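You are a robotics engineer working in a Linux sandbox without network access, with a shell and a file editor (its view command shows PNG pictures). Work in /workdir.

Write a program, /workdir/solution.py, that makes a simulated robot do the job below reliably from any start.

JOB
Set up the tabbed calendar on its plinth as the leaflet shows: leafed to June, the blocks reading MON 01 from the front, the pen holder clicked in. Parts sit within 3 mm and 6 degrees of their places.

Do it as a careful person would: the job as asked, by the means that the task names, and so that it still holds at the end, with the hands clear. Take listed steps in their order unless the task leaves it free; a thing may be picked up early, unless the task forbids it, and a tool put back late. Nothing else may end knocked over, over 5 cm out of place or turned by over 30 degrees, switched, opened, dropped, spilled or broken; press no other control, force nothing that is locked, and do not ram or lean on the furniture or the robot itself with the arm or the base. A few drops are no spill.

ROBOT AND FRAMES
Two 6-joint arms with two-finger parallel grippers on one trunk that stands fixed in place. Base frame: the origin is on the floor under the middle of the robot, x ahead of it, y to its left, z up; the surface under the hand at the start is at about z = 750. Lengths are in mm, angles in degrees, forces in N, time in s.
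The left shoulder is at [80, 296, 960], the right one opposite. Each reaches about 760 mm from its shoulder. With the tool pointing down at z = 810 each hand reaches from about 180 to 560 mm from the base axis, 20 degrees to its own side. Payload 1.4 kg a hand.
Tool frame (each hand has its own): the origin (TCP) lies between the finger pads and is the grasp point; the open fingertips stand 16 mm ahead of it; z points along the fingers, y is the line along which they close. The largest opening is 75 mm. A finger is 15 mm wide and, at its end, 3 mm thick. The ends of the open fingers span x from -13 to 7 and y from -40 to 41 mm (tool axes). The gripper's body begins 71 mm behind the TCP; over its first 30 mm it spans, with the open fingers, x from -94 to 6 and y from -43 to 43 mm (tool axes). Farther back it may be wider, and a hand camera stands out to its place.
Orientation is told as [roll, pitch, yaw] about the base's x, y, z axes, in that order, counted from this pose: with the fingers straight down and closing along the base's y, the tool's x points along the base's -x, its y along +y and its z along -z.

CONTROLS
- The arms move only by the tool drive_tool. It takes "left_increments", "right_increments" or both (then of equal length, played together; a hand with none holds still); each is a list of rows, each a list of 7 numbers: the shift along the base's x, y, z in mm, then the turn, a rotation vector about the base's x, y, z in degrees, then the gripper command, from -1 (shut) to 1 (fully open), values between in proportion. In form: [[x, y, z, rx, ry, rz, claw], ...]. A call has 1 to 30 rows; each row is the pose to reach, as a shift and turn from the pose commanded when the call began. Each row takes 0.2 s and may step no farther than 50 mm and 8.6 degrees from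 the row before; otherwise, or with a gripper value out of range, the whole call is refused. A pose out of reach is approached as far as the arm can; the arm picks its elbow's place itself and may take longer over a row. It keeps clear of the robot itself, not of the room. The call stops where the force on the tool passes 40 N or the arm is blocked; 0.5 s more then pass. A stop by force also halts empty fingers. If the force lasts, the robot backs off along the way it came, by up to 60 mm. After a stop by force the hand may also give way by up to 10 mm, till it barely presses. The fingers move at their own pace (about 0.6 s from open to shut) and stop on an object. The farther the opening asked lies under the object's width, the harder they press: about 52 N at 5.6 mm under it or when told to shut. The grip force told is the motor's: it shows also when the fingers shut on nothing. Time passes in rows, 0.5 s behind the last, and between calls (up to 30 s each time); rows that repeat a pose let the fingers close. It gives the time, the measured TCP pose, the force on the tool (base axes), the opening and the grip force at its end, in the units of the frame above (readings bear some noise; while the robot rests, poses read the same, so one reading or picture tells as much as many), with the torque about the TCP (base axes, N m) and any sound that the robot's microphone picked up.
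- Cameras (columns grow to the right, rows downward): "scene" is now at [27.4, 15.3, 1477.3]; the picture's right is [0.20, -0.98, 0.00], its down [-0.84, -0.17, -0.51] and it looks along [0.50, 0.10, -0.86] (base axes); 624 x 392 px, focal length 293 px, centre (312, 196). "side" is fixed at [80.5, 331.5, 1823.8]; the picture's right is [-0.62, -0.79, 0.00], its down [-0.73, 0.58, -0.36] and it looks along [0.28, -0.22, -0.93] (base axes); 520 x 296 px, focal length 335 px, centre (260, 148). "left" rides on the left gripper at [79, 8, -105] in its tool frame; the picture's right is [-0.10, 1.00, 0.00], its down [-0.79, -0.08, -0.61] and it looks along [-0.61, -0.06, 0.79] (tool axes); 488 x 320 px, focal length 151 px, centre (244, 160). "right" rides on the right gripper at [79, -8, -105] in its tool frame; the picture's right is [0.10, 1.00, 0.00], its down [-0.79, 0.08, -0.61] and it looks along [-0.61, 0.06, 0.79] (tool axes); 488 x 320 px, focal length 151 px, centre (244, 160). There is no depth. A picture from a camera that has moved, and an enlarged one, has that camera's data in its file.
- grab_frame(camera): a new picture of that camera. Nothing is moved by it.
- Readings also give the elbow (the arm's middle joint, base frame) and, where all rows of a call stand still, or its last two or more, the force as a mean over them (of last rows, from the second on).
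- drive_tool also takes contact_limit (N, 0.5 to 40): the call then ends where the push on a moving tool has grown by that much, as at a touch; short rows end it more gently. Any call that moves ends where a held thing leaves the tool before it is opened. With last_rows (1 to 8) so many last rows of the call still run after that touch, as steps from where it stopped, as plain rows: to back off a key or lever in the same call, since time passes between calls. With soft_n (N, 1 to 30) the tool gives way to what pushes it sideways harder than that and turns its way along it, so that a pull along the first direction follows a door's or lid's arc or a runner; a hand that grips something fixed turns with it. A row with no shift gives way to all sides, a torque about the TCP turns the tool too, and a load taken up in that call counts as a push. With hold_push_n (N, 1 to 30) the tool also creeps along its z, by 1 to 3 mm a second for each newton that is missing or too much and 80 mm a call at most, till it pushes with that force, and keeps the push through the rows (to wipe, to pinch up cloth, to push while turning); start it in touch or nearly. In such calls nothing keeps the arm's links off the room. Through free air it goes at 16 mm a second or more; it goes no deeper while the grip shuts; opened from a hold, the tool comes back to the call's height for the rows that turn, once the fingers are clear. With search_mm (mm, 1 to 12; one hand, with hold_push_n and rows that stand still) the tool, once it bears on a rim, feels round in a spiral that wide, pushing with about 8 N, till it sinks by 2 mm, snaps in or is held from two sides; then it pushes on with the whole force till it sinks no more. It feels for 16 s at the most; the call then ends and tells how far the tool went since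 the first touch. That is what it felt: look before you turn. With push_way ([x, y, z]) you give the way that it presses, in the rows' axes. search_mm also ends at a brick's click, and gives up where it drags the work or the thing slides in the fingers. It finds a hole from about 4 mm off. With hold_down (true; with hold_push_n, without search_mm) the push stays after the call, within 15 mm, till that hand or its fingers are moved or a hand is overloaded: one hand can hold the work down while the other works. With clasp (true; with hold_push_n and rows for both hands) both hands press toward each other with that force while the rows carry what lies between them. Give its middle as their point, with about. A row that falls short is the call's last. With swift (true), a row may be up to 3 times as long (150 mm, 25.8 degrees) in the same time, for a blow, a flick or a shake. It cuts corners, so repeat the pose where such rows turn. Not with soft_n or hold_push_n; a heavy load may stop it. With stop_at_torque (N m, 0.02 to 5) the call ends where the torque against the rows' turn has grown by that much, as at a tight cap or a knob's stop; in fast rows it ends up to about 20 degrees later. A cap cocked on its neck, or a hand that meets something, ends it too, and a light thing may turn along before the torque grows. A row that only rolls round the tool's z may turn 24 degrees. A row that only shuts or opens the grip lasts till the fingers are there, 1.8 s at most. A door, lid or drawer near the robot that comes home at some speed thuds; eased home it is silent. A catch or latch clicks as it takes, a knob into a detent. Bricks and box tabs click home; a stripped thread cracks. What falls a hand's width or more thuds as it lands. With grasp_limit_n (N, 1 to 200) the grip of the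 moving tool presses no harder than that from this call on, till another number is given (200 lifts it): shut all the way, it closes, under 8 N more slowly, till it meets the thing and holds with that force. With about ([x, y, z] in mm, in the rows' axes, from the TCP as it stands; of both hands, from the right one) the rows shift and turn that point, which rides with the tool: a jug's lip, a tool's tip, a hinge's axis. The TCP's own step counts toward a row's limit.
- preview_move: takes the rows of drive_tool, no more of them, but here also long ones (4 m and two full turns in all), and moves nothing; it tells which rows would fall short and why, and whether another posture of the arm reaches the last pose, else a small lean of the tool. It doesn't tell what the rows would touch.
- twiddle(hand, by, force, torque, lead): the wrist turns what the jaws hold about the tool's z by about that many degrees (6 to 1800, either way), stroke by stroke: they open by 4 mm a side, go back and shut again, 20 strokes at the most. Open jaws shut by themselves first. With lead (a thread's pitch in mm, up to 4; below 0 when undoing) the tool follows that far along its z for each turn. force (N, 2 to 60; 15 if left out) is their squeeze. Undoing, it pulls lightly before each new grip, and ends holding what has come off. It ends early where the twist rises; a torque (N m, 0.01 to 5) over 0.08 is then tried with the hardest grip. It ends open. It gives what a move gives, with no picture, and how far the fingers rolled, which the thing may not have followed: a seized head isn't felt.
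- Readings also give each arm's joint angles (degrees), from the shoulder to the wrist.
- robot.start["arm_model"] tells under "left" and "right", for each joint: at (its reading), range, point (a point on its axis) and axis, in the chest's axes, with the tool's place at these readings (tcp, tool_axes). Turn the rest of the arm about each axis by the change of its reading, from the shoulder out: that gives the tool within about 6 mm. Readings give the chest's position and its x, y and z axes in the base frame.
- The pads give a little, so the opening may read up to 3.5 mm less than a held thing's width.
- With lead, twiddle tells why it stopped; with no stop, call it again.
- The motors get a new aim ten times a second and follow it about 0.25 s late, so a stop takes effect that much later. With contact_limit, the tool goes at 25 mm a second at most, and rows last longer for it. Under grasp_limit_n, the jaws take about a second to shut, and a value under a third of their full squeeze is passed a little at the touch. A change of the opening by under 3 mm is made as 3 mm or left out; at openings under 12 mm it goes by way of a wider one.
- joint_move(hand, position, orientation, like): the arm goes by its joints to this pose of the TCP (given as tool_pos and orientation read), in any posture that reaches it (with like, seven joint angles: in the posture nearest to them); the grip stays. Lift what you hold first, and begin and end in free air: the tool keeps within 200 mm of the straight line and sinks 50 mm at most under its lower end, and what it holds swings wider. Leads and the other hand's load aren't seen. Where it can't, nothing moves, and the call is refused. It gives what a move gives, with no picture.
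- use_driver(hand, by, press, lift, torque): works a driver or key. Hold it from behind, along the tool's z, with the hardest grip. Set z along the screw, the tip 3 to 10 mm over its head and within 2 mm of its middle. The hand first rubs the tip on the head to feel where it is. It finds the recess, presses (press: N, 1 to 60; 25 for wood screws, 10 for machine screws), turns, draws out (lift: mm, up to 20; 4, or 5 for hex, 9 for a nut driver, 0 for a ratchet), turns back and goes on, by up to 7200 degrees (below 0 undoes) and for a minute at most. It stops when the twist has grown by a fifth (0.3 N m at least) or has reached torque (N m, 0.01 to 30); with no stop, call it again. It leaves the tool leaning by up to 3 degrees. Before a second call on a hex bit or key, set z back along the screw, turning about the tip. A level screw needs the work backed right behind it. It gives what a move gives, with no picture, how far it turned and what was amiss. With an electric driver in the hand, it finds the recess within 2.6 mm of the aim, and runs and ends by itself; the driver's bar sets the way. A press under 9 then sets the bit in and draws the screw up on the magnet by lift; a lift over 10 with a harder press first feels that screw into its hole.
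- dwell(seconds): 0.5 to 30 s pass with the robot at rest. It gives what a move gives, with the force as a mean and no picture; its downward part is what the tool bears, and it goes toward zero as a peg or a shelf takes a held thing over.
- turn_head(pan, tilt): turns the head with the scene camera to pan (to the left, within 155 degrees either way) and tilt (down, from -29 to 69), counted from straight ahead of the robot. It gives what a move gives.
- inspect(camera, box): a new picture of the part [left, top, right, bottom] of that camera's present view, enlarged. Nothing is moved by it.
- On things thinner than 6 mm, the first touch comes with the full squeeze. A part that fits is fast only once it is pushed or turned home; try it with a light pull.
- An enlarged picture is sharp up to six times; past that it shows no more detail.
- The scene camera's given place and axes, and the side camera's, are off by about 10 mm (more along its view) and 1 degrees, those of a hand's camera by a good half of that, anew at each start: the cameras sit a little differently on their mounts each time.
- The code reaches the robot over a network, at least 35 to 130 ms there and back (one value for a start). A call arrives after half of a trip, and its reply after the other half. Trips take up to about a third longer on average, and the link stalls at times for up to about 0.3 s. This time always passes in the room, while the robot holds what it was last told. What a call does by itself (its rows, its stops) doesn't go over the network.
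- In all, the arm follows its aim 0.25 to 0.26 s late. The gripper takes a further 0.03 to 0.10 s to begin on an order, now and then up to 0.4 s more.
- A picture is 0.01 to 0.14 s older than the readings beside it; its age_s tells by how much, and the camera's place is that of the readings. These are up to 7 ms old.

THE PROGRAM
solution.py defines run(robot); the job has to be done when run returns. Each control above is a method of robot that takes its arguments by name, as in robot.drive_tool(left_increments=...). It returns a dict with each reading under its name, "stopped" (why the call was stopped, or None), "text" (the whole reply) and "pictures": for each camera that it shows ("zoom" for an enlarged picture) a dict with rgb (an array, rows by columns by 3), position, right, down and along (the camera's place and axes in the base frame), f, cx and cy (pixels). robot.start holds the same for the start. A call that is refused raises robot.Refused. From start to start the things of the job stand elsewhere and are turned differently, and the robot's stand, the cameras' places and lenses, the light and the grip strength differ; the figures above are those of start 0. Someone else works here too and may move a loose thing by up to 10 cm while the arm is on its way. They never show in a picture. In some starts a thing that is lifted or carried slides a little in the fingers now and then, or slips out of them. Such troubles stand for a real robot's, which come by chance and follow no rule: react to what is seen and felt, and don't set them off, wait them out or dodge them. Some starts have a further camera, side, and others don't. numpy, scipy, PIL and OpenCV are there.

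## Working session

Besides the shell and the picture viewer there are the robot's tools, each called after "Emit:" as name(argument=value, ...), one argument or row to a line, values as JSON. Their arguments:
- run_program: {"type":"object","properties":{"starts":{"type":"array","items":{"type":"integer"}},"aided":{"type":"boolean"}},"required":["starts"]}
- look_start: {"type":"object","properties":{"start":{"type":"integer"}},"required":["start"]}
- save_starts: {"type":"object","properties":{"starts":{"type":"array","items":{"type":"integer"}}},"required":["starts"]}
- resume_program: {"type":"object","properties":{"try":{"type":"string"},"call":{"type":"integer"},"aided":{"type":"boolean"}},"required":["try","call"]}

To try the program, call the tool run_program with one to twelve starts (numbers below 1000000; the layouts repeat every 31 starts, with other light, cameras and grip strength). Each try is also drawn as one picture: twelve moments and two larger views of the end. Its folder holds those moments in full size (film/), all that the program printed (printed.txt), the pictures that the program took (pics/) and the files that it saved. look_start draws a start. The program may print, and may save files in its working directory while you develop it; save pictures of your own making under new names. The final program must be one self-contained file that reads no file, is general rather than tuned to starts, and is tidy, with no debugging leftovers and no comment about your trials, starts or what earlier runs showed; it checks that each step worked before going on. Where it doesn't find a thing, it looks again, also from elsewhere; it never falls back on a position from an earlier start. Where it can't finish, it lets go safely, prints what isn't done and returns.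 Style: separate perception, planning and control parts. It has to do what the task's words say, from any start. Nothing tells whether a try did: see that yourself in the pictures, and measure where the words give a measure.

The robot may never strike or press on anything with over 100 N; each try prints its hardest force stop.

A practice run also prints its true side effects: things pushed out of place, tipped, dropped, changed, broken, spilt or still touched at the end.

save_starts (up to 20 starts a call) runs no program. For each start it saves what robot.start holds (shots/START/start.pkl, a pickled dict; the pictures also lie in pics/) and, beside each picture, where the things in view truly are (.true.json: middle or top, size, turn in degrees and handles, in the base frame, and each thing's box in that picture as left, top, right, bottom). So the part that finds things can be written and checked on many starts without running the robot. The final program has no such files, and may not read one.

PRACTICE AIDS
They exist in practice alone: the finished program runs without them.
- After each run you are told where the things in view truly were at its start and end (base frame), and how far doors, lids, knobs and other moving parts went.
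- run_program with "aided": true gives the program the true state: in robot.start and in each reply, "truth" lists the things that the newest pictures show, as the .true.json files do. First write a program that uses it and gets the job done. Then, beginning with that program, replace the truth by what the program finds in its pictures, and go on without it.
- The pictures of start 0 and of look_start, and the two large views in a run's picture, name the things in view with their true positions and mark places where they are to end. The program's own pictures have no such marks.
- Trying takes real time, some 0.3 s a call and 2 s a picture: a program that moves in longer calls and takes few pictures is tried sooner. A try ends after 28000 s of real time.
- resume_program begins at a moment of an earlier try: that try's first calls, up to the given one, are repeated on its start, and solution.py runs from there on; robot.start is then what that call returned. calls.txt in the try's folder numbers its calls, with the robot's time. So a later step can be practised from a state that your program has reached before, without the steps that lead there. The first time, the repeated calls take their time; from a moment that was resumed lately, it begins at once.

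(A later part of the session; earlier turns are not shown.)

```bash
cd /workdir && cat src/header.txt src/geometry.py src/vision.py
```

```text
"""Sets up the tabbed desk calendar: stands it on its plinth, leafs it to June, sets the blocks to MON 01,
clicks the pen holder in and puts the pen into it.

Perception fits edge models of the parts to the pictures. Planning picks grips and free routes.
Control moves the soft arms exactly, and repeats each step till a look shows that it is done.
"""
# ======================================================================
# Geometry: poses are 4 x 4 matrices, lengths are mm, angles are degrees
# ======================================================================
import itertools
from functools import partial

import cv2
import numpy as np
from scipy.spatial.distance import cdist
from scipy.spatial.transform import Rotation

X, Y, Z = np.eye(3)
TOOL_DOWN = np.diag([-1.0, 1.0, -1.0])


def unit(v):
    v = np.asarray(v, float)
    return v / np.maximum(np.linalg.norm(v, axis=-1, keepdims=True), 1e-12)


def length(v):
    return float(np.linalg.norm(v))


def wrap(angle, period=360.0):
    return (angle + period / 2) % period - period / 2


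def turn(rotvec):
    return Rotation.from_rotvec(np.radians(rotvec)).as_matrix()


def rx(angle):
    return turn(angle * X)


def ry(angle):
    return turn(angle * Y)


def rz(angle):
    return turn(angle * Z)


def rotvec_of(rotation):
    return np.degrees(Rotation.from_matrix(rotation[:3, :3]).as_rotvec())


def angle_between(a, b):
    return float(np.degrees(np.arccos(np.clip(unit(a) @ unit(b), -1, 1))))


def nearest_rotation(matrix):
    u, _, v = np.linalg.svd(matrix)
    return u @ v


def axes_from(z, y):
    """The rotation with this z axis whose y axis lies nearest to y."""
    z = unit(z)
    y = unit(y - z * (z @ y))
    return np.column_stack([np.cross(y, z), y, z])


def pose(rotation=None, position=(0, 0, 0)):
    result = np.eye(4)
    if rotation is not None:
        result[:3, :3] = rotation[:3, :3]
    result[:3, 3] = position
    return result


def offset(x=0.0, y=0.0, z=0.0):
    return pose(None, (x, y, z))


def inverse(frame):
    return pose(frame[:3, :3].T, -frame[:3, :3].T @ frame[:3, 3])


def place_of(frame):
    return frame[:3, 3].copy()


def yaw_of(frame):
    return float(np.degrees(np.arctan2(frame[1, 0], frame[0, 0])))


def tilt_of(frame):
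    return angle_between(frame[:3, 2], Z)


def transform(frame, points):
    return np.asarray(points, float) @ frame[:3, :3].T + frame[:3, 3]


def shifted(frame, shift):
    return pose(frame, frame[:3, 3] + shift)


def levelled(frame, height):
    return pose(rz(yaw_of(frame)), [*frame[:2, 3], height])


def turned_about(frame, rotation, centre):
    return pose(rotation @ frame[:3, :3], centre + rotation @ (frame[:3, 3] - centre))


def nudged(frame, step):
    """The frame after a shift and a turn about its own origin, both in the outer axes."""
    return pose(turn(step[3:6]) @ frame[:3, :3], frame[:3, 3] + step[:3])


def difference(goal, start):
    """The step for which nudged(start, step) is goal."""
    return np.r_[goal[:3, 3] - start[:3, 3], rotvec_of(goal[:3, :3] @ start[:3, :3].T)]


def box_corners(low, high):
    return np.array(list(itertools.product(*zip(low, high))), float)
from geometry import *
# ======================================================================
# Perception, general part: pictures, and fitting models of parts to them
# ======================================================================
PLAIN = np.zeros(3)
LIGHTER = np.ones(3) / np.sqrt(3)
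DARKER = -LIGHTER


class View:
    """A picture together with the camera that took it."""

    def __init__(self, picture, camera):
        self.rgb = np.asarray(picture["rgb"], np.float32)[..., :3]
        self.size = np.array(self.rgb.shape[1::-1])
        self.focal = picture["f"]
        self.centre = np.array([picture["cx"], picture["cy"]])
        self.camera = camera
        self.smooth = cv2.GaussianBlur(self.rgb, (0, 0), 0.7)
        self.free = np.ones(self.rgb.shape[:2], np.uint8)

    @property
    def eye(self):
        return self.camera[:3, 3]

    def project(self, points):
        local = (np.asarray(points, float) - self.eye) @ self.camera[:3, :3]
        return local[..., :2] / np.maximum(local[..., 2:], 1.0) * self.focal + self.centre

    def rays(self, pixels):
        flat = (np.asarray(pixels, float) - self.centre) / self.focal
        return np.concatenate([flat, np.ones_like(flat[..., :1])], -1) @ self.camera[:3, :3].T

    def on_level(self, pixels, height):
        rays = self.rays(pixels)
        return self.eye + rays * (height - self.eye[2]) / np.minimum(rays[..., 2:], -1e-3)

    def scale_at(self, point):
        """Pixels per mm at this point."""
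        return self.focal / max((point - self.eye) @ self.camera[:3, 2], 20.0)

    def read(self, image, pixels):
        """The image's values at any array of pixel places."""
        flat = np.clip(pixels, -9, 9999).reshape(-1, 2).astype(np.float32) - 0.5
        padded = np.pad(flat, ((0, 512 - len(flat) % 512), (0, 0))).reshape(-1, 512, 2)
        values = cv2.remap(image, padded, None, cv2.INTER_LINEAR, borderMode=cv2.BORDER_REPLICATE)
        values = values.reshape(-1, *image.shape[2:])[:len(flat)]
        return values.reshape(*pixels.shape[:-1], *image.shape[2:])

    def colours(self, points):
        return self.read(self.smooth, self.project(points))

    def shows(self, pixels, border=2):
        inside = ((pixels > border) & (pixels < self.size - border)).all(-1)
        return inside & (self.read(self.free, pixels) > 0)

    def hide(self, points, margin=3):
        """Marks the outline of a convex body as blocking the view."""
        hull = cv2.convexHull(np.clip(self.project(points), -9999, 9999).astype(np.int32))
        cv2.fillConvexPoly(self.free, hull, 0)
        cv2.polylines(self.free, [hull], True, 0, 2 * int(margin) + 1)


class Edges:
    """The edges of a part, in its own frame, cut into short straight pieces.

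    A piece shows while the camera lies ahead of both of its two facings. It is looked for as
    a rise of its tint (a colour mix) in the direction of its side, or as any change of colour
    if its tint is PLAIN.
    """

    def __init__(self, piece=10.0):
        self.piece = piece
        self.table = np.zeros((0, 6, 3))
        self.prints = None

    @property
    def ends(self):
        return self.table[:, :2]

    def line(self, a, b, facings, side, tint, trim=0.8):
        a, b = np.array(a, float), np.array(b, float)
        along = unit(b - a)
        count = max(1, round(length(b - a) / self.piece + 0.01))
        knots = np.linspace(a + trim * along, b - trim * along, count + 1)
        rest = np.tile(np.array([*unit(facings), side, tint], float), (count, 1, 1))
        self.table = np.r_[self.table, np.concatenate([knots[:-1, None], knots[1:, None], rest], 1)]
        return self

    def rim(self, points, normal, inward, tint, trim=0.8):
        """The border of a flat face with this normal."""
            self.line(a, b, (normal, normal), inward, tint, trim)
        return self

    def box(self, low, high, tint, crease=PLAIN):
        """A box, whose outline has this tint; crease is that of a side as against the top."""
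        bounds = np.array([low, high], float)
        for axis in range(3):
            i, j = sorted({0, 1, 2} - {axis})
            for side_i, side_j in itertools.product((0, 1), repeat=2):
                ends = bounds.copy()
                ends[:, i], ends[:, j] = bounds[side_i, i], bounds[side_j, j]
                first, second = np.eye(3)[[i, j]] * [[2 * side_i - 1], [2 * side_j - 1]]
                self.line(*ends, (first, -second), -second, tint)
                self.line(*ends, (-first, second), -first, tint)
                self.line(*ends, (first, second), -second, crease if j == 2 else PLAIN)
        return self

    def ring(self, height, radius, tint, facing=Z, side=-X, count=16):
        """A circle round the z axis; facing and side are given where it crosses the x axis."""
        half = radius * np.tan(np.pi / count)
        for k in range(count):
            rotation = rz(360 * k / count)
            a, b = (rotation @ [radius * np.cos(np.pi / count) ** 0.3, y, height] for y in (-half, half))
            self.line(a, b, [rotation @ facing] * 2, rotation @ side, tint, trim=0)
        return self

    def tube(self, low, high, radius, tint):
        """The outline of a cylinder round the z axis."""
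        for angle, way in itertools.product(range(0, 360, 15), (12, -12)):
            a, b = (rz(angle) @ [radius, 0, z] for z in (low, high))
            self.line(a, b, (rz(angle + way) @ X, -rz(angle - way) @ X), -rz(angle) @ X, tint)
        return self

    def add(self, other, frame):
        table = other.table.copy()
        table[:, :5] = table[:, :5] @ frame[:3, :3].T
        table[:, :2] += frame[:3, 3]
        self.table = np.r_[self.table, table]
        return self

    def above(self, frame, height):
        """The pieces that lie above this height when the part has this pose."""
        edges = Edges(self.piece)
        edges.table = self.table[transform(frame, self.ends.mean(1))[:, 2] > height]
        return edges

    def seen_from(self, eye):
        """The ends, sides and tints of the pieces that show from this place."""
        facing = (self.table[:, 2:4] * unit(eye - self.ends.mean(1))[:, None]).sum(-1)
        shown = self.table[facing.min(1) > 0.02]
        return shown[:, :2], shown[:, 4], shown[:, 5]


def edge_pieces(view, model, frame):
    """Where the model's visible pieces lie: ends in space and in the picture, normals, tints."""
    ends, sides, tints = model.seen_from(transform(inverse(frame), view.eye))
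    ends, sides = transform(frame, ends), sides @ frame[:3, :3].T
    pixels = view.project(ends)
    along = pixels[:, 1] - pixels[:, 0]
    normals = unit(along[:, ::-1] * [1, -1])
    toward = view.project(ends.mean(1) + sides) - view.project(ends.mean(1))
    normals *= np.where((normals * toward).sum(-1) < 0, -1, 1)[:, None]
    keep = view.shows(pixels).all(1) & (np.linalg.norm(along, axis=-1) > 1.5)
    return ends[keep], pixels[keep], normals[keep], tints[keep]


def edge_strength(rise, level, tints):
    """How much like the wanted edge each colour step is, for its brightness."""
    tinted = np.abs(tints).sum(-1) > 0
    strength = np.where(tinted, np.maximum((rise * tints).sum(-1), 0), np.linalg.norm(rise, axis=-1))
    return strength, strength / (level + 25)


def find_edges(view, model, frame, reach):
    """For each visible piece, the edge found within reach (mm) to its sides.

    Gives the pieces' middles, the pixels found, the edges' normals and their clearness (0 to 1).
    """
    ends, pixels, normals, tints = edge_pieces(view, model, frame)
    middles = ends.mean(1)
    if not len(ends):
        return middles, pixels[:, 0], normals, np.zeros(0)
    depth = np.maximum((middles - view.eye) @ view.camera[:3, 2], 20)
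    span = np.clip(reach * view.focal / depth, 2.0, 70.0)
    steps = np.arange(-int(span.max()) - 3, int(span.max()) + 3.1, 0.5)
    share = np.linspace(0.08, 0.92, 6)[None, :, None]
    base = pixels[:, :1] * (1 - share) + pixels[:, 1:] * share
    probes = base[:, :, None] + steps[:, None] * normals[:, None, None]
    profile = view.read(view.smooth, probes).mean(1)
    rise = profile[:, 4:] - profile[:, :-4]
    steps = steps[2:-2]
    strength, contrast = edge_strength(rise, profile[:, 2:-2].mean(-1), tints[:, None])
    peaks = np.zeros_like(strength, bool)
    peaks[:, 1:-1] = (strength[:, 1:-1] >= strength[:, :-2]) & (strength[:, 1:-1] > strength[:, 2:])
    peaks &= (np.abs(steps) <= span[:, None]) & view.shows(probes[:, 2, 2:-2])
    clear = contrast / (contrast + 0.15) * peaks
    best = np.clip((clear * np.exp(-0.7 * (steps / span[:, None]) ** 2)).argmax(1), 1, len(steps) - 2)
    rows = np.arange(len(best))
    before, at, after = (strength[rows, best + k] for k in (-1, 0, 1))
    fraction = np.clip(0.5 * (after - before) / np.maximum(2 * at - before - after, 1e-6), -0.5, 0.5)
    found = view.project(middles) + (steps[best] + 0.5 * fraction)[:, None] * normals
    return middles, found, normals, np.clip((clear[rows, best] - 0.15) / 0.4, 0, 1)


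def flat_pictures(view, squares, half):
    """The squares (frames, z outward) as seen from straight above, a pixel to a mm."""
    grid = np.arange(-half - 0.25, half + 0.3, 0.5)
    flat = np.stack(np.meshgrid(grid, grid), -1)
    points = np.einsum("nij,yxj->nyxi", squares[:, :3, :2], flat) + squares[:, None, None, :3, 3]
    fine = view.colours(points)
    return [cv2.GaussianBlur(cv2.resize(each, None, fx=0.5, fy=0.5, interpolation=cv2.INTER_AREA), (0, 0), 0.6)
            for each in fine]


def peak_of(scores):
    """The place of the highest score, counted from the middle, or None if it lies on the border."""
    row, column = np.unravel_index(scores.argmax(), scores.shape)
    if not (0 < row < len(scores) - 1 and 0 < column < len(scores) - 1):
        return None
    lines = np.array([scores[row, column - 1:column + 2], scores[row - 1:row + 2, column]])
    fraction = 0.5 * (lines @ [-1, 0, 1]) / np.maximum(lines @ [-1, 2, -1], 1e-6)
    return np.array([column, row]) + fraction - (len(scores) - 1) / 2


class Prints:
    """Small pictures of what is printed on a part, each with its square's frame in the part's frame."""

    HALF = 9

    def __init__(self, squares, patterns):
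        self.squares, self.patterns = np.array(squares), patterns

    def __getitem__(self, span):
        return Prints(self.squares[span], self.patterns[span])

    def matches(self, view, frame, reach):
        """For each square in view: its number, the pixel where it was found, its likeness, and how squarely it shows."""
        squares = frame @ self.squares
        corners = np.array([transform(square, box_corners([-self.HALF, -self.HALF, 0], [self.HALF, self.HALF, 0]))
                            for square in squares])
        facing = (unit(view.eye - squares[:, :3, 3]) * squares[:, :3, 2]).sum(-1)
        shown = np.flatnonzero((facing > 0.1) & view.shows(view.project(corners)).all(1))
        for k, picture in zip(shown, flat_pictures(view, squares[shown], self.HALF + int(reach) + 2)):
            scores = cv2.matchTemplate(picture, self.patterns[k], cv2.TM_CCOEFF_NORMED)
            peak = peak_of(scores)
            place = transform(squares[k], [0, 0, 0] if peak is None else [*peak, 0])
            yield k, view.project(place), 0.0 if peak is None else float(scores.max()), facing[k]


def find_prints(view, prints, frame, reach):
    """As find_edges, with each square as two edges: one across the picture, one down it."""
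    found = list(prints.matches(view, frame, reach)) * 2
    middles = transform(frame, prints.squares[[each[0] for each in found], :3, 3])
    likeness = np.array([each[2] for each in found])
    return (middles, np.array([each[1] for each in found]).reshape(-1, 2),
            np.repeat(np.eye(2), len(found) // 2, 0), np.clip((likeness - 0.45) / 0.3, 0, 1))


class Fit:
    """A fitted pose, the share and the number of pieces that lie on edges, and its spread."""

    def __init__(self, frame, support, count, spread):
        self.frame, self.support, self.count, self.spread = frame, support, count, spread


def fit_pose(sources, guess, doubt, reaches, start):
    """Moves a part from its guessed pose onto what is found of it. A source is a view and a model.

    doubt tells how far the guess may be off: three shifts and three turns, in the outer axes.
    """
    prior = np.diag(1 / np.square(np.asarray(doubt, float)))
    frame = start
    normal, support, count = prior, 0.0, 0
    for reach in reaches:
        found = [(find_prints if isinstance(model, Prints) else find_edges)(view, model, frame, reach)
                 for view, model in sources]
        local = [transform(inverse(frame), each[0]) for each in found]
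        for _ in range(4):
            normal, pull, near = prior.copy(), prior @ difference(guess, frame), []
            for (view, _), points, (_, pixels, normals, clear) in zip(sources, local, found):
                points = transform(frame, points)
                depth = np.maximum((points - view.eye) @ view.camera[:3, 2], 20)
                at = view.project(points)
                lean = -((at - view.centre) * normals).sum(-1, keepdims=True) / view.focal
                slope = np.c_[normals, lean] @ view.camera[:3, :3].T * (view.focal / depth)[:, None]
                slope = np.c_[slope, np.radians(np.cross(points - frame[:3, 3], slope))]
                miss = ((pixels - at) * normals).sum(-1)
                noise = np.hypot(0.5, 0.15 * view.focal / depth)
                width = np.maximum(noise, 0.3 * reach * view.focal / depth)
                weight = clear / (1 + (miss / width) ** 2) ** 2 / noise ** 2
                normal += slope.T @ (slope * weight[:, None])
                pull += slope.T @ (miss * weight)
                near.append((np.abs(miss) < 1.6 * noise) * np.minimum(2 * clear, 1))
            frame = nudged(frame, np.linalg.solve(normal, pull))
        near = np.concatenate(near)
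        support, count = (float(near.mean()) if len(near) else 0.0), int(near.sum())
    return Fit(frame, support, count, np.sqrt(np.diag(np.linalg.inv(normal))))


def rank_poses(view, model, frames, blur):
    """A score for each of many similar poses: how well the model's edges lie on edges there."""
    frames = np.asarray(frames)
    ends, sides, tints = model.seen_from(transform(inverse(frames[0]), view.eye))
    if not len(ends):
        return np.zeros(len(frames))
    sigma = float(np.clip(blur * view.scale_at(transform(frames[0], ends.mean((0, 1)))), 0.7, 25))
    image = cv2.GaussianBlur(view.rgb, (0, 0), sigma)
    middles = ends.mean(1)
    points = np.concatenate([middles, middles + unit(ends[:, 1] - ends[:, 0]), middles + sides])
    pixels = view.project(points @ frames[:, :3, :3].transpose(0, 2, 1) + frames[:, None, :3, 3])
    centres, ahead, aside = np.split(pixels, 3, axis=1)
    normals = unit((ahead - centres)[..., ::-1] * [1, -1])
    normals *= np.sign((normals * (aside - centres)).sum(-1, keepdims=True))
    inner, outer = (view.read(image, centres + side * 1.3 * sigma * normals) for side in (1, -1))
    _, contrast = edge_strength(inner - outer, (inner + outer).mean(-1) / 2, tints)
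    return np.where(view.shows(centres), contrast / (contrast + 0.2), 0.15).mean(1)


def search_pose(view, model, guess, doubt, size, seed):
    """Narrows a cloud of poses round the guess down on those that suit the picture best."""
    chance = np.random.default_rng(seed)
    doubt = np.asarray(doubt, float)
    mean, spread = np.zeros(6), np.eye(6)
    lever = np.repeat([1.0, np.radians(size)], 3) * doubt
    for _ in range(8):
        draws = chance.multivariate_normal(mean, spread, 300)
        draws[0] = mean
        frames = np.tile(guess, (len(draws), 1, 1))
        frames[:, :3, :3] = turn(draws[:, 3:] * doubt[3:]) @ guess[:3, :3]
        frames[:, :3, 3] += draws[:, :3] * doubt[:3]
        across = np.linalg.eigvalsh(spread * np.outer(lever, lever))[-2]
        blur = np.clip(0.4 * np.sqrt(across), 0.02 * size, 0.08 * size + 1)
        scores = rank_poses(view, model, frames, blur) - 0.001 * (draws ** 2).sum(1)
        best = draws[np.argsort(-scores)[:20]]
        mean, spread = best[:10].mean(0), 0.85 * np.cov(best.T) + 0.15 * spread
    return nudged(guess, mean * doubt)


def sweep_poses(view, model, guess, reach, yaws):
    """For each of these turns about the vertical, the best pose within reach (mm) of the guess; the best first."""
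    steps = np.linspace(-reach, reach, 11)
    ranked = []
    for yaw in yaws:
        frames = [pose(rz(yaw) @ guess[:3, :3], place_of(guess) + [x, y, 0]) for x in steps for y in steps]
        scores = rank_poses(view, model, frames, 0.11 * reach)
        ranked.append((scores.max(), frames[scores.argmax()]))
    return [frame for _, frame in sorted(ranked, key=lambda each: -each[0])]


def locate(view, model, guess, doubt, enough=0.7):
    """The model's pose in one picture; searches widely if the nearest fit is not good enough."""
    def worth(fit):
        return fit.count * fit.support - 0.5 * np.square(difference(fit.frame, guess) / doubt).sum()

    def refined(start):
        if model.prints is None:
            return max((fit_pose([(view, model)], guess, doubt, reaches, start) for reaches in ((4, 2.5, 1.5, 1), (1.5, 1.5, 1))), key=worth)
        start = fit_pose([(view, model.prints)], guess, doubt, (18, 12, 6, 3), start).frame
        return fit_pose([(view, model), (view, model.prints)], guess, doubt, (2, 1.5, 1), start)

    best = refined(guess)
    for seed in range(4):
        if best.support >= enough + 0.1 * (seed == 0):
            break
        best = max(best, refined(search_pose(view, model, guess, doubt, length(model.ends.std((0, 1))), seed)), key=worth)
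    return best


def tones_of(colours, white):
    """Redness, blueness and brightness, as logarithms and as against this white."""
    logs = np.log((colours + 1) / white)
    return np.stack([logs[..., 0] - logs[..., 1], logs[..., 2] - logs[..., 1], logs.mean(-1)], -1)


class Patch:
    """A level rectangle of one tone by which a thing can be told, in the thing's frame."""

    STEP, PRINT = 3.0, 7
    GRID = np.stack(np.meshgrid(np.arange(120, 820, STEP), np.arange(-700, 800, STEP), [0], indexing="ij"), -1)[:, :, 0]

    def __init__(self, middle, size, tone, leeway):
        self.middle, self.size, self.tone, self.leeway = (np.array(each, float) for each in (middle, size, tone, leeway))

    def likeness(self, view, points, white):
        misfit = (tones_of(view.colours(points), white) - self.tone) / self.leeway
        likeness = np.float32(np.exp(-0.5 * np.square(misfit).sum(-1)) * view.shows(view.project(points)))
        return cv2.morphologyEx(likeness, cv2.MORPH_CLOSE, np.ones((self.PRINT, self.PRINT)))

    def kernel(self, yaw):
        """Weights that add up the patch and take off a band round it."""
        steps = np.arange(-(half := int(length(self.size) / 2 / self.STEP) + 6), half + 1) * self.STEP
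        local = np.stack(np.meshgrid(steps, steps, indexing="ij"), -1) @ rz(yaw)[:2, :2]
        beyond = (np.abs(local) - self.size / 2).max(-1)
        inner, band = beyond < 0, (beyond > 2) & (beyond < 14)
        return np.float32(inner / inner.sum() - 0.7 * band / band.sum())

    def spots(self, view, height, white, count, allowed=lambda points: True):
        """The likeliest poses of the patch, to half a turn, if its thing stands at this height where it is allowed."""
        points = self.GRID + (height + self.middle[2]) * Z
        likeness = self.likeness(view, points, white)
        yaws = np.arange(0, 180, np.clip(900 / self.size[0], 3, 30))
        scores = np.array([cv2.filter2D(likeness, -1, self.kernel(yaw), borderType=cv2.BORDER_CONSTANT) for yaw in yaws])
        best = scores.max(0) * allowed(points)
        for _ in range(count):
            at = np.unravel_index(best.argmax(), best.shape)
            if best[at] < 0.04:
                return
            yield pose(rz(yaws[scores[:, at[0], at[1]].argmax()]), points[at])
            best[np.linalg.norm(points - points[at], axis=-1) < max(0.8 * self.size[1], 24)] = 0
```

```bash
cd /workdir && cat src/parts.py src/survey.py
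```

```text
from vision import *
# ======================================================================
# The parts: their sizes, and edge models of them
# ======================================================================
PAD_TOP = 755.0
PLINTH_TOP = 773.0

# Plinth frame: origin in the middle of its top, x to its right, y to its back.
PLINTH_LOW, PLINTH_HIGH = np.array([-162.5, -90, -18]), np.array([162.5, 90, 0])
PLINTH_CORNERS = box_corners(PLINTH_LOW, PLINTH_HIGH)
RECESS_DEPTH = 5.0
GROOVES = np.array([[-17.6, -8.1, 0], [-17.6, 72.0, 0]])
GROOVE_SIZE = np.array([268.8, 11.6])
POCKETS = {"weekday": np.array([-79.6, -62.4, 0]), "white": np.array([-22.7, -62.4, 0]),
           "red": np.array([18.3, -62.4, 0])}
HOLE = np.array([134.1, -53.4, 0])

# Block frames: origin in the middle, z up; the weekday block reads MON from -y.
BLOCK_SIZES = {"weekday": np.array([62.0, 30, 30]), "white": np.full(3, 30.0), "red": np.full(3, 30.0)}

# Calendar frame: origin in the middle of the ring axis, x to the right, y from foot to rings,
# z out of the front page.
HALF_WIDTH, FOOT, PAGE_FOOT = 109.0, -171.4, -138.5
TAB_END, TAB_PITCH, TAB_HEIGHT = 133.0, 21.43, 20.1
EAR_END, EAR_TOP = 128.5, -144.5
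FRONT_FACE, BACK_FACE = -1.8, -7.0
HINGE, SPREAD = np.array([0, -8, -4.4]), 27.7
CALENDAR_BOX = ([-TAB_END, FOOT, BACK_FACE], [TAB_END, 7, 5])
BACK_BOARD_BOX = ([-TAB_END, FOOT - HINGE[1], -8], [TAB_END, 0, 1])
BACK_BOARD = offset(*HINGE) @ pose(rx(SPREAD))
STANDING = offset(*GROOVES[0] - [0, 0.2, RECESS_DEPTH]) @ pose(rx(90 - SPREAD / 2)) @ offset(0, -FOOT, 3)
TENT_CORNERS = np.r_[box_corners(*CALENDAR_BOX), transform(BACK_BOARD, box_corners(*BACK_BOARD_BOX))]
JUNE = 5
TAB_COLOURS = np.array([[48, 98, 175], [118, 68, 160], [52, 142, 92],
                        [205, 168, 42], [215, 105, 52], [178, 48, 55]], float)

# Holder, pen and rack frames: origin in the middle of the underside, z up.
SHAPES = {"plinth": [(PLINTH_LOW, PLINTH_HIGH)], "calendar": [CALENDAR_BOX],
          "riser": [([-80, -140, -45], [80, -25, BACK_FACE - 1])],
          "rack": [([-55, -25, 0], [55, 25, 34])],
          "holder": [([-12, -12, 0], [12, 12, 14]), ([-9, -9, 14], [9, 9, 56])],
          "pen": [([-5, -5, 0], [5, 5, 134])],
          **{name: [(-size / 2, size / 2)] for name, size in BLOCK_SIZES.items()}}

PEG_RADIUS, PEG_LENGTH = 5.0, 10.0
RACK_PLACES = {"holder": offset(-28, 0, 24), "pen": offset(30, 0, 5)}
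SUNK_LENGTHS = {("holder", "rack"): 10, ("holder", "plinth"): 10, ("pen", "rack"): 36, ("pen", "plinth"): 50}
ROD_PLAY = {("holder", "rack"): (1, 1, 0.7, 0.7, 0.7, 0.1), ("holder", "plinth"): (0.5, 0.5, 0.5, 3, 3, 0.1),
            ("pen", "rack"): (1, 1, 0.7, 2, 2, 0.1), ("pen", "plinth"): (0.8, 0.8, 0.5, 3, 3, 0.1)}

# Where the loose parts are to end, in the plinth's frame.
SEATS = {**{name: offset(*pocket + 9.3 * Z) for name, pocket in POCKETS.items()},
         "holder": offset(*HOLE - PEG_LENGTH * Z), "pen": offset(*HOLE + 6 * Z)}

PAD_LOW, PAD_HIGH = np.array([-430.0, -160, -5]), np.array([430.0, 160, 0])
PATCHES = {"pad": Patch([0, 0, 0], [860, 320], [-0.135, -0.045, -0.55], [0.06, 0.07, 0.3]),
           "plinth": Patch([0, 0, 0], [325, 180], [0.23, -0.15, -0.7], [0.08, 0.09, 0.35]),
           "calendar": Patch([0, -155, 0], [218, 33], [-0.35, 0.45, -0.8], [0.14, 0.14, 0.3]),
           "rack": Patch([0, 0, 26], [110, 54], [0.19, -0.34, -0.45], [0.08, 0.1, 0.35]),
           "weekday": Patch([0, 0, 7], [62, 36], [-0.045, 0.06, -1.35], [0.06, 0.06, 0.35]),
           "white": Patch([0, 0, 15], [28, 28], [-0.03, 0.045, 0.25], [0.05, 0.05, 0.14]),
           "red": Patch([0, 0, 8], [32, 32], [0.9, 0, -0.8], [0.25, 0.15, 0.4])}

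WOOD_TINT = unit([1, -1, 0])
BOARD_TINT = unit([-1, -0.2, 1.2])


def chroma(colour):
    return unit(colour - np.mean(colour, -1, keepdims=True))


def add_recess(edges, centre, size):
    """The rim of a rectangular recess, and the foot of each wall that can be seen."""
    corners = centre + np.array([[-1, -1, 0], [1, -1, 0], [1, 1, 0], [-1, 1, 0]]) * np.r_[size, 0] / 2
    for k, wall in enumerate((Y, -X, -Y, X)):
        a, b = corners[k], corners[(k + 1) % 4]
        sunk = 2.2 * wall - 4.7 * Z
        edges.line(a, b, (Z, wall), wall - Z, DARKER, trim=1.5)
        edges.line(a, b, (Z, -wall), wall, DARKER, trim=1.5)
        edges.line(a + sunk, b + sunk, (wall - 0.15 * Z, (size[1 - k % 2] - 2) * Z - 5 * wall), Z, DARKER, trim=2.5)


def plinth_edges(piece):
    edges = Edges(piece).box(PLINTH_LOW, PLINTH_HIGH, WOOD_TINT, crease=DARKER)
    for groove in GROOVES:
        add_recess(edges, groove, GROOVE_SIZE)
    for name, pocket in POCKETS.items():
        add_recess(edges, pocket, BLOCK_SIZES[name][:2] + [3.5, 4.2])
    return edges.add(Edges().ring(-0.8, 5.5, DARKER, count=10), offset(*HOLE))


def page_height(month, y):
    return 1 + (3.7 - 0.42 * month) * y / PAGE_FOOT


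def tab_corners(month):
    """The corners of a month's tab (January is 0) while its leaf lies on the front board."""
    side = 1 - 2 * (month % 2)
    low = PAGE_FOOT + month // 2 * TAB_PITCH
    corners = np.array([[HALF_WIDTH, low, 0], [TAB_END, low, 0],
                        [TAB_END, low + TAB_HEIGHT, 0], [HALF_WIDTH, low + TAB_HEIGHT, 0]]) * [side, 1, 1]
    corners[:, 2] = page_height(month, corners[:, 1])
    return corners


def calendar_edges(first_month=0):
    """The front of the calendar, with the leaves from this month on."""
    edges = Edges(15)
    span = np.array([-X, X]) * HALF_WIDTH
    edges.line(*span + [0, FOOT, FRONT_FACE], (Z, Y), Y, BOARD_TINT)
    edges.line(*span + [0, FOOT, FRONT_FACE], (Z, -Y), Y, BOARD_TINT)
    if first_month == 0:
        edges.rim(span + Z, Z, -Y, LIGHTER)
        edges.rim(span + [0, -74.7, 3.0], Z, Y, LIGHTER)
        edges.rim([[-100, -99.6, 3.7], [-3, -99.6, 3.7]], Z, -Y, LIGHTER)
        edges.rim([[1, -86.0, 3.3], [105, -86.0, 3.3]], Z, -Y, LIGHTER)
    for month in range(first_month, 12):
        corners = tab_corners(month)
        for k in range(4):
            a, b = corners[k], corners[(k + 1) % 4]
            edges.rim([a, b], Z, unit(corners.mean(0) - (a + b) / 2), chroma(TAB_COLOURS[month % 6]))
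    return edges


def tab_square(month):
    corners = tab_corners(month)
    return pose(rx(-1.5), corners.mean(0) + np.sign(corners[0, 0]) * X)


def printed_calendar(view, frame, month):
    """The calendar's front at this month, with the print that a view shows of its tabs and its page."""
    tabs = [tab_square(each) for each in range(month, 12)]
    page = [pose(rx(-1.5), [x, y, page_height(month, y)]) for x in range(-96, 97, 16) for y in range(-126, -15, 15)]
    squares = np.array(tabs + page)
    patterns = flat_pictures(view, frame @ squares, Prints.HALF)
    grain = [cv2.cornerMinEigenVal(pattern.mean(-1), 13)[Prints.HALF, Prints.HALF] for pattern in patterns[len(tabs):]]
    chosen = [*range(len(tabs)), *len(tabs) + np.argsort(grain)[-45:]]
    model = calendar_edges(month)
    model.prints = Prints(squares[chosen], [patterns[k] for k in chosen])
    return model


def tab_shows(view, prints, frame, month):
    """Whether a month's tab, with its colour and its name, lies in front."""
    tab = prints[month:month + 1]
    likeness = max((found[2] for found in tab.matches(view, frame, 2)), default=0)
    colour = flat_pictures(view, frame @ tab.squares, Prints.HALF)[0].mean((0, 1))
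    return likeness > 0.6 and chroma(colour) @ chroma(tab.patterns[0].mean((0, 1))) > 0.85


# Letters as strokes between the points of a 9 x 9 grid. A face is given by its turn from the
# block's top, its text, the height and middle of that text, and each letter's middle and width.
STROKES = {"0": "30 11 04 17 38 58 77 84 71 50 30", "1": "06 48 40,00 80", "2": "06 17 38 58 77 86 75 22 00 80",
           "3": "07 38 58 87 86 54 34,54 83 81 50 30 01", "5": "78 18 04 35 55 84 82 71 50 30 01",
           "7": "08 88 87 54 30", "M": "00 08 18 40 78 88 80", "N": "00 08 80 88", "T": "08 88,48 40",
           "U": "08 03 11 30 50 71 83 88", "E": "88 08 00 80,04 74", "W": "08 20 48 60 88",
           "D": "00 08 48 77 84 71 40 00", "O": "30 11 04 17 38 58 77 84 71 50 30"}
SIDES = [rz(90 * k) @ rx(90) for k in range(4)]
FACES = {"weekday": [(SIDES[0], "MON", 13.6, 2.0, [(-14.7, 13.5), (0.7, 13.7), (15.6, 11.7)]),
                     (np.eye(3), "TUE", 15.6, 2.4, [(-15.4, 13.2), (-0.6, 13.0), (15.1, 12.5)]),
                     (SIDES[2], "WED", 13.6, 2.0, [(-13.7, 18.5), (1.9, 10.7), (14.9, 11.0)])],
         **{name: [(side, digit, 17.0, 2.2, [(0, 12)]) for side, digit in zip(SIDES, digits)]
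            for name, digits in (("white", "0123"), ("red", "1257"))}}
BLOCK_COLOURS = {"weekday": np.array([30.0, 30, 32]), "white": np.array([210.0, 208, 200]), "red": np.array([170.0, 40, 42])}
BLOCK_TINTS = {"weekday": DARKER, "white": PLAIN, "red": chroma(BLOCK_COLOURS["red"])}


def block_lettering(name):
    ink = np.full(3, 25.0 if name == "white" else 210.0) - BLOCK_COLOURS[name]
    squares, patterns = [], []
    for rotation, text, height, level, places in FACES[name]:
        face = np.zeros((8 * 31, 8 * 63), np.float32)
        for letter, (middle, width) in zip(text, places):
            for stroke in STROKES[letter].split(","):
                points = np.array([[int(x), int(y)] for x, y in stroke.split()]) / 8 - 0.5
                points = points * [width - 3, height - 3] + [31.5 + middle, 15.5 + level]
                cv2.polylines(face, [np.int32(8 * points)], False, 1, 24)
        face = cv2.GaussianBlur(cv2.resize(face, (63, 31), interpolation=cv2.INTER_AREA), (0, 0), 0.8)
        for x in (round(middle) for middle, _ in places):
            squares.append(pose(rotation) @ offset(x, 2, 15))
            patterns.append(np.float32(face[8:27, 22 + x:41 + x, None] * ink))
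    return Prints(squares, patterns)


def block_symmetries(name):
    """The turns that leave a block's outline as it is; no turn comes first."""
    turns = sorted(Rotation.create_group("O").as_matrix().round(), key=np.trace, reverse=True)
    return [pose(each) for each in turns if np.allclose(np.abs(each) @ BLOCK_SIZES[name], BLOCK_SIZES[name])]


def locate_block(view, name, guess, doubt, floor):
    """Fits a block's outline above the height floor, and reads from its lettering which way it lies.

    Gives the fit, and how strongly the lettering speaks for it: 0.2 is a clear reading.
    """
    lettering = BLOCK_LETTERING[name]
    frame = locate(view, EDGES[name].above(guess, floor), guess, doubt).frame
    scores = [sum(max(likeness - 0.55, -0.25) * min(facing / 0.3, 1)
                  for _, _, likeness, facing in lettering.matches(view, frame @ each, 1))
              for each in BLOCK_SYMMETRIES[name]]
    best = int(np.argmax(scores)) if max(scores) > scores[0] + 0.1 and max(scores) > 0.1 else 0
    guess, frame = (each @ BLOCK_SYMMETRIES[name][best] for each in (guess, frame))
    sources = [(view, EDGES[name].above(guess, floor)), (view, lettering)]
    return fit_pose(sources, guess, doubt, (1.5, 1), frame), scores[best]


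def holder_edges():
    edges = Edges(8).tube(16, 54, 9.1, PLAIN).ring(55.6, 9.1, PLAIN).ring(53, 6.0, DARKER, count=12)
    return edges.ring(12, 12, PLAIN, facing=X + 0.3 * Z)


def pen_edges():
    edges = Edges(10).tube(12, 59, 4.8, DARKER).tube(66, 126, 5, DARKER).ring(134, 3.3, DARKER, facing=Z - X, count=8)
    for height, side in ((60, Z), (65, -Z)):
        edges.ring(height, 5.1, unit([1, 0.7, 0]), facing=X, side=side, count=12)
    return edges


# Tool frame. The outline of the finger on the +y side, with y counted from its pad.
FINGER_INNER = np.array([[-10.3, 0.8, 13.8], [-18.0, 0.8, 5.8], [-24.5, 0.8, -3.2],
                         [-31.6, 0.8, -15.2], [-39.3, 0.8, -27.2], [-43.0, 0.8, -33.2]])
FINGER_OUTER = np.array([[4.4, 2.5, 14.8], [4.4, 4.0, 6.8], [4.3, 5.9, -3.2], [4.6, 7.5, -13.2],
                         [4.9, 11.5, -23.2], [4.8, 15.8, -33.2], [4.7, 20.1, -43.2]])
FINGER_HULL = np.array([[5, 0, 16], [-11, 0, 16], [5, 3, 16], [5, 8, -13], [5, 28, -60],
                        [5, 0, -60], [-25, 0, -3], [-60, 0, -58], [-60, 28, -60]], float)
FINGERTIP = np.array([-3.0, 0, 16])


def finger_points(points, side, opening):
    return (points + [0, opening / 2, 0]) * [1, side, 1]


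def finger_edges(opening):
    edges = Edges(6)
    for side in (1, -1):
        edges.rim(finger_points(FINGER_INNER, side, opening), [3, 0, -4], side * Y, DARKER, trim=0.3)
        edges.rim(finger_points(FINGER_OUTER, side, opening), [3, 0, -4], -side * Y, DARKER, trim=0.3)
    return edges


EDGES = {"plinth": plinth_edges(14), "calendar": calendar_edges(0), "holder": holder_edges(), "pen": pen_edges(),
         "rack": Edges(10).box(*SHAPES["rack"][0], unit([1, 0.3, -1.2]), crease=DARKER),
         **{name: Edges(6).box(0.3 - size / 2, size / 2 - 0.3, BLOCK_TINTS[name]) for name, size in BLOCK_SIZES.items()}}
FINE_PLINTH_EDGES = plinth_edges(7)
PLINTH_WITH_HOLDER = plinth_edges(7).add(EDGES["holder"], SEATS["holder"])
BLOCK_LETTERING = {name: block_lettering(name) for name in BLOCK_SIZES}
BLOCK_SYMMETRIES = {name: block_symmetries(name) for name in BLOCK_SIZES}
PAD_EDGES = Edges(25).box(PAD_LOW, PAD_HIGH, unit([-1, -0.7, -0.9]), crease=DARKER)
from cell import *
# ======================================================================
# Perception: finding the things on the desk
# ======================================================================
HEAD_TURNS = ((4, 56), (22, 52), (-14, 52))
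DESK_REGION = box_corners([-490, -215, 0], [520, 235, 0])
STANDING_HEIGHTS = {"plinth": PLINTH_TOP, "calendar": 795.0, "rack": PAD_TOP, **dict.fromkeys(BLOCK_SIZES, PAD_TOP + 15)}


def desk_white(view):
    """The colour of the bare desk, which is the lightest large thing in view."""
    points = Patch.GRID[::2, ::2] + PAD_TOP * Z
    colours = view.colours(points)[view.shows(view.project(points))]
    low, high = np.percentile(colours.sum(1), (80, 96))
    return np.median(colours[(colours.sum(1) >= low) & (colours.sum(1) <= high)], 0)


def pad_white(view, pad):
    """The same colour, reckoned from that of the pad; None if too little of the pad shows."""
    points = transform(pad, [[x, y, 0] for x in range(-410, 420, 20) for y in range(-140, 150, 20)])
    logs = np.log(view.colours(points)[view.shows(view.project(points))] + 1)
    if len(logs) < 20:
        return None
    commonest = logs[(cdist(logs, logs) < 0.15).sum(1).argmax()]
    red, blue, brightness = PATCHES["pad"].tone
    return np.exp(commonest - [red, 0, blue] + (red + blue) / 3 - brightness)


class Survey:
    """Keeps the layout up to date from what the cameras show."""

    def __init__(self, head, layout):
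        self.head, self.layout = head, layout
        self.front, self.tabs, self.month = None, None, 0

    # ---- the desk as a whole ----

    def level_head(self, seen, height):
        """Corrects the head's pose from a thing that lies level at this height. Gives that thing's pose."""
        eye = place_of(self.head.pose)
        tilt = turned_about(np.eye(4), turn(np.degrees(np.cross(seen[:3, 2], Z))), eye)
        sight = place_of(tilt @ seen) - eye
        correction = shifted(tilt, sight * ((height - eye[2]) / sight[2] - 1))
        self.head.pose = correction @ self.head.pose
        return correction @ seen

    def find_pad(self):
        """Turns the head to the desk pad and levels the head's pose on it. Tells whether it was found."""
        for pan, tilt in HEAD_TURNS:
            view = self.head.turn(pan, tilt)
            for spot in PATCHES["pad"].spots(view, PAD_TOP, desk_white(view), 2):
                spot = spot if spot[0, 1] > 0 else spot @ pose(rz(180))
                for guess in sweep_poses(view, PAD_EDGES, spot, 50, range(-12, 13, 3))[:3]:
                    fit = locate(view, PAD_EDGES, guess, (15, 15, 15, 1.2, 1.2, 1.5), 0.55)
                    pad = self.head.sight(PAD_EDGES, fit.frame, (5, 5, 5, 1, 1, 1), 0.45) if fit.support > 0.5 else None
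                    if pad is not None:
                        self.layout.note_pad(self.level_head(pad, PAD_TOP))
                        return True
        return False

    def blockers(self, name, camera, point=None, besides=None):
        """The corners of the things that may hide one at this point, or anywhere on the desk, from a camera."""
        bases = {self.layout.bases.get(name), "riser" if name == "calendar" else None}
        others = {"calendar", "riser", "rack", *SEATS} - {name, besides} - bases
        eye = place_of(camera.pose)
        return [corners for corners in self.layout.corners(*others) if point is None or name in ("plinth", "rack")
                or length(corners.mean(0) - eye) < length(point - eye)]

    def view_of(self, camera, name, model, guess, doubt):
        return camera.look_for(model, guess, doubt, self.blockers(name, camera, place_of(guess)))

    def spots(self, camera, name):
        """Poses near which a thing may be, going by its colour."""
        pad, patch = self.layout["pad"], PATCHES[name]
        view = camera.look(transform(pad, DESK_REGION), 0)
        for corners in self.blockers(name, camera) + self.layout.corners("leaflet"):
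            view.hide(corners, 0)
        white = pad_white(view, pad)

        def on_desk(points):
            local = transform(inverse(pad), points)[..., :2]
            return ((local > DESK_REGION[0, :2] + 25) & (local < DESK_REGION[-1, :2] - 25)).all(-1)

        for spot in () if white is None else patch.spots(view, STANDING_HEIGHTS[name], white, 4, on_desk):
            if name in BLOCK_SIZES:
                spot = spot @ offset(*-patch.middle)
                raised = pose(spot, view.on_level(view.project(place_of(spot)), PLINTH_TOP + 13))
                spot = raised if self.layout.base_under(raised) == "plinth" else spot
            yield spot

    # ---- one thing near a guess ----

    def sight_large(self, camera, name, guess, rough):
        """The pose of the plinth, the lying calendar or the rack, or None. A rough guess is a spot of its colour."""
        doubt = camera.doubt_at(place_of(guess)) + [5, 5, 0, 0, 0, 3]
        guesses = [guess @ pose(rz(way)) @ offset(*-PATCHES[name].middle) for way in (0, 180)] if rough else [guess]
        for guess in sorted(guesses, key=lambda each: -each[:3, 0] @ self.layout["pad"][:3, 0]):
            view = self.view_of(camera, name, EDGES[name], guess, doubt + 6 * rough)
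            guess = sweep_poses(view, EDGES[name], guess, 25, range(-12, 13, 3))[0] if rough else guess
            fit = locate(view, EDGES[name], guess, doubt, 0.55)
            if fit.support > 0.5 and fit.count > 16:
                return fit.frame if name == "calendar" else levelled(fit.frame, STANDING_HEIGHTS[name])
        return None

    def sight_block(self, camera, name, guess, rough=False):
        """A block's pose, or None."""
        doubt = camera.doubt_at(place_of(guess)) + [2, 2, 0.3, 3, 3, 4]
        floor = PLINTH_TOP + 1.5 if self.layout.base_under(guess) == "plinth" else 0
        view = self.view_of(camera, name, EDGES[name], guess, doubt + 8 * rough)
        yaws = range(0, 180 if name == "weekday" else 90, 10)
        for guess in sweep_poses(view, EDGES[name], guess, 16, yaws)[:2] if rough else [guess]:
            fit, reading = locate_block(view, name, guess, doubt, floor)
            if fit.count > 12 and fit.support > (0.55 if reading > 0.2 else 0.7 + 0.1 * rough):
                return fit.frame
        return None

    def sight_base(self, camera, base):
        """The pose of the rack or the plinth as this camera sees it, or None."""
        guess = self.layout[base]
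        model = FINE_PLINTH_EDGES if base == "plinth" else EDGES[base]
        return camera.sight(model, guess, camera.doubt_at(place_of(guess)), 0.5, self.blockers(base, camera))

    def sight_rod(self, camera, name, base, frame):
        """The pose of the holder or the pen in the rack or on the plinth, which has this pose; or None."""
        guess = frame @ (RACK_PLACES if base == "rack" else SEATS)[name]
        model = EDGES[name].above(guess, guess[2, 3] + SUNK_LENGTHS[name, base])
        return camera.sight(model, guess, ROD_PLAY[name, base], 0.5)

    # ---- one thing, wherever it is ----

    def find(self, name, camera):
        """Looks for a thing where it was, then all over the desk. Tells whether it was found."""
        if name in RACK_PLACES:
            return self.find_rod(name, camera)
        sight = self.sight_block if name in BLOCK_SIZES else self.sight_large
        known = [(self.layout[name], False)] if name in self.layout.poses else []
        for guess, rough in itertools.chain(known, zip(self.spots(camera, name), itertools.repeat(True))):
            frame = sight(camera, name, guess, rough)
            if frame is not None:
                self.layout.note(name, frame)
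                return True
        return False

    def find_rod(self, name, camera):
        for base in sorted(("rack", "plinth"), key=lambda each: each != self.layout.bases.get(name, "rack")):
            if camera is self.head:
                seen = self.layout[base] if self.find(base, camera) else None
            else:
                seen = self.sight_base(camera, base) if base in self.layout.poses else None
            frame = None if seen is None else self.sight_rod(camera, name, base, seen)
            if frame is not None:
                self.layout.note(name, self.layout[base] @ inverse(seen) @ frame)
                return True
        return False

    def sight_part(self, camera, name):
        """A small part's pose as a hand sees it from near by, or None."""
        if name in BLOCK_SIZES:
            return self.sight_block(camera, name, self.layout[name])
        base = self.layout.bases[name]
        seen = self.sight_base(camera, base)
        if seen is not None and (name, base) == ("holder", "plinth"):
            return seen @ self.layout.on_plinth(name)
        return None if seen is None else self.sight_rod(camera, name, base, seen)

    def sight_plinth_past(self, camera, name, held, guess, doubt):
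        """The plinth's pose as a hand sees it past the part that it holds in this pose, or None."""
        model, besides = (PLINTH_WITH_HOLDER, "holder") if name == "pen" else (FINE_PLINTH_EDGES, None)
        hidden = [transform(held, box_corners(*SHAPES[name][-1])), *self.blockers("plinth", camera, besides=besides)]
        return camera.sight(model, guess, doubt, 0.5, hidden)

    # ---- the calendar ----

    def learn_print(self):
        """Takes down the print on the lying calendar, by which it is then known from any side."""
        view = self.head.look(transform(self.layout["calendar"], box_corners(*CALENDAR_BOX)), 12)
        frame = locate(view, EDGES["calendar"], self.layout["calendar"], (4, 4, 2, 1, 1, 2), 0.55).frame
        self.front = printed_calendar(view, frame, 0)
        self.tabs, self.month = self.front.prints[:12], 0

    def watch_calendar(self, camera, calendar):
        """The pose of the carried calendar in the plinth's frame as a hand sees the two, or None."""
        plinth = self.layout["plinth"]
        view = camera.look(np.r_[transform(plinth, PLINTH_CORNERS), transform(calendar, TENT_CORNERS)], 14)
        front = locate(view, self.front, calendar, (8, 8, 8, 2, 2, 2), 0.6)
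        view.hide(transform(front.frame, TENT_CORNERS))
        base = locate(view, EDGES["plinth"], plinth, camera.doubt_at(place_of(plinth)))
        return inverse(base.frame) @ front.frame if front.support > 0.5 and base.support > 0.55 else None

    def inspect_calendar(self):
        """Measures the standing calendar and its plinth, and reads the month off the first tab in front.

        Tells whether both were seen.
        """
        plinth, calendar = self.layout["plinth"], self.layout["calendar"]
        view = self.head.look(np.r_[transform(plinth, PLINTH_CORNERS), transform(calendar, TENT_CORNERS)], 10)
        model = calendar_edges(JUNE)
        model.prints = self.tabs[JUNE:]
        front = locate(view, model, calendar, (6, 6, 2, 2, 2, 3)).frame
        in_front = [month for month in range(12) if tab_shows(view, self.tabs, front, month)]
        if len(in_front) <= 3:
            return False
        if in_front[0] != self.month:
            self.month, self.front = in_front[0], printed_calendar(view, front, in_front[0])
        for corners in [transform(front, TENT_CORNERS), *self.layout.corners(*SEATS)]:
            view.hide(corners)
        base = locate(view, EDGES["plinth"], plinth, (5, 5, 0.3, 0.1, 0.1, 2))
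        if base.support > 0.5:
            self.layout.note("plinth", levelled(base.frame, PLINTH_TOP))
            self.layout.note("calendar", front)
        return base.support > 0.5
```

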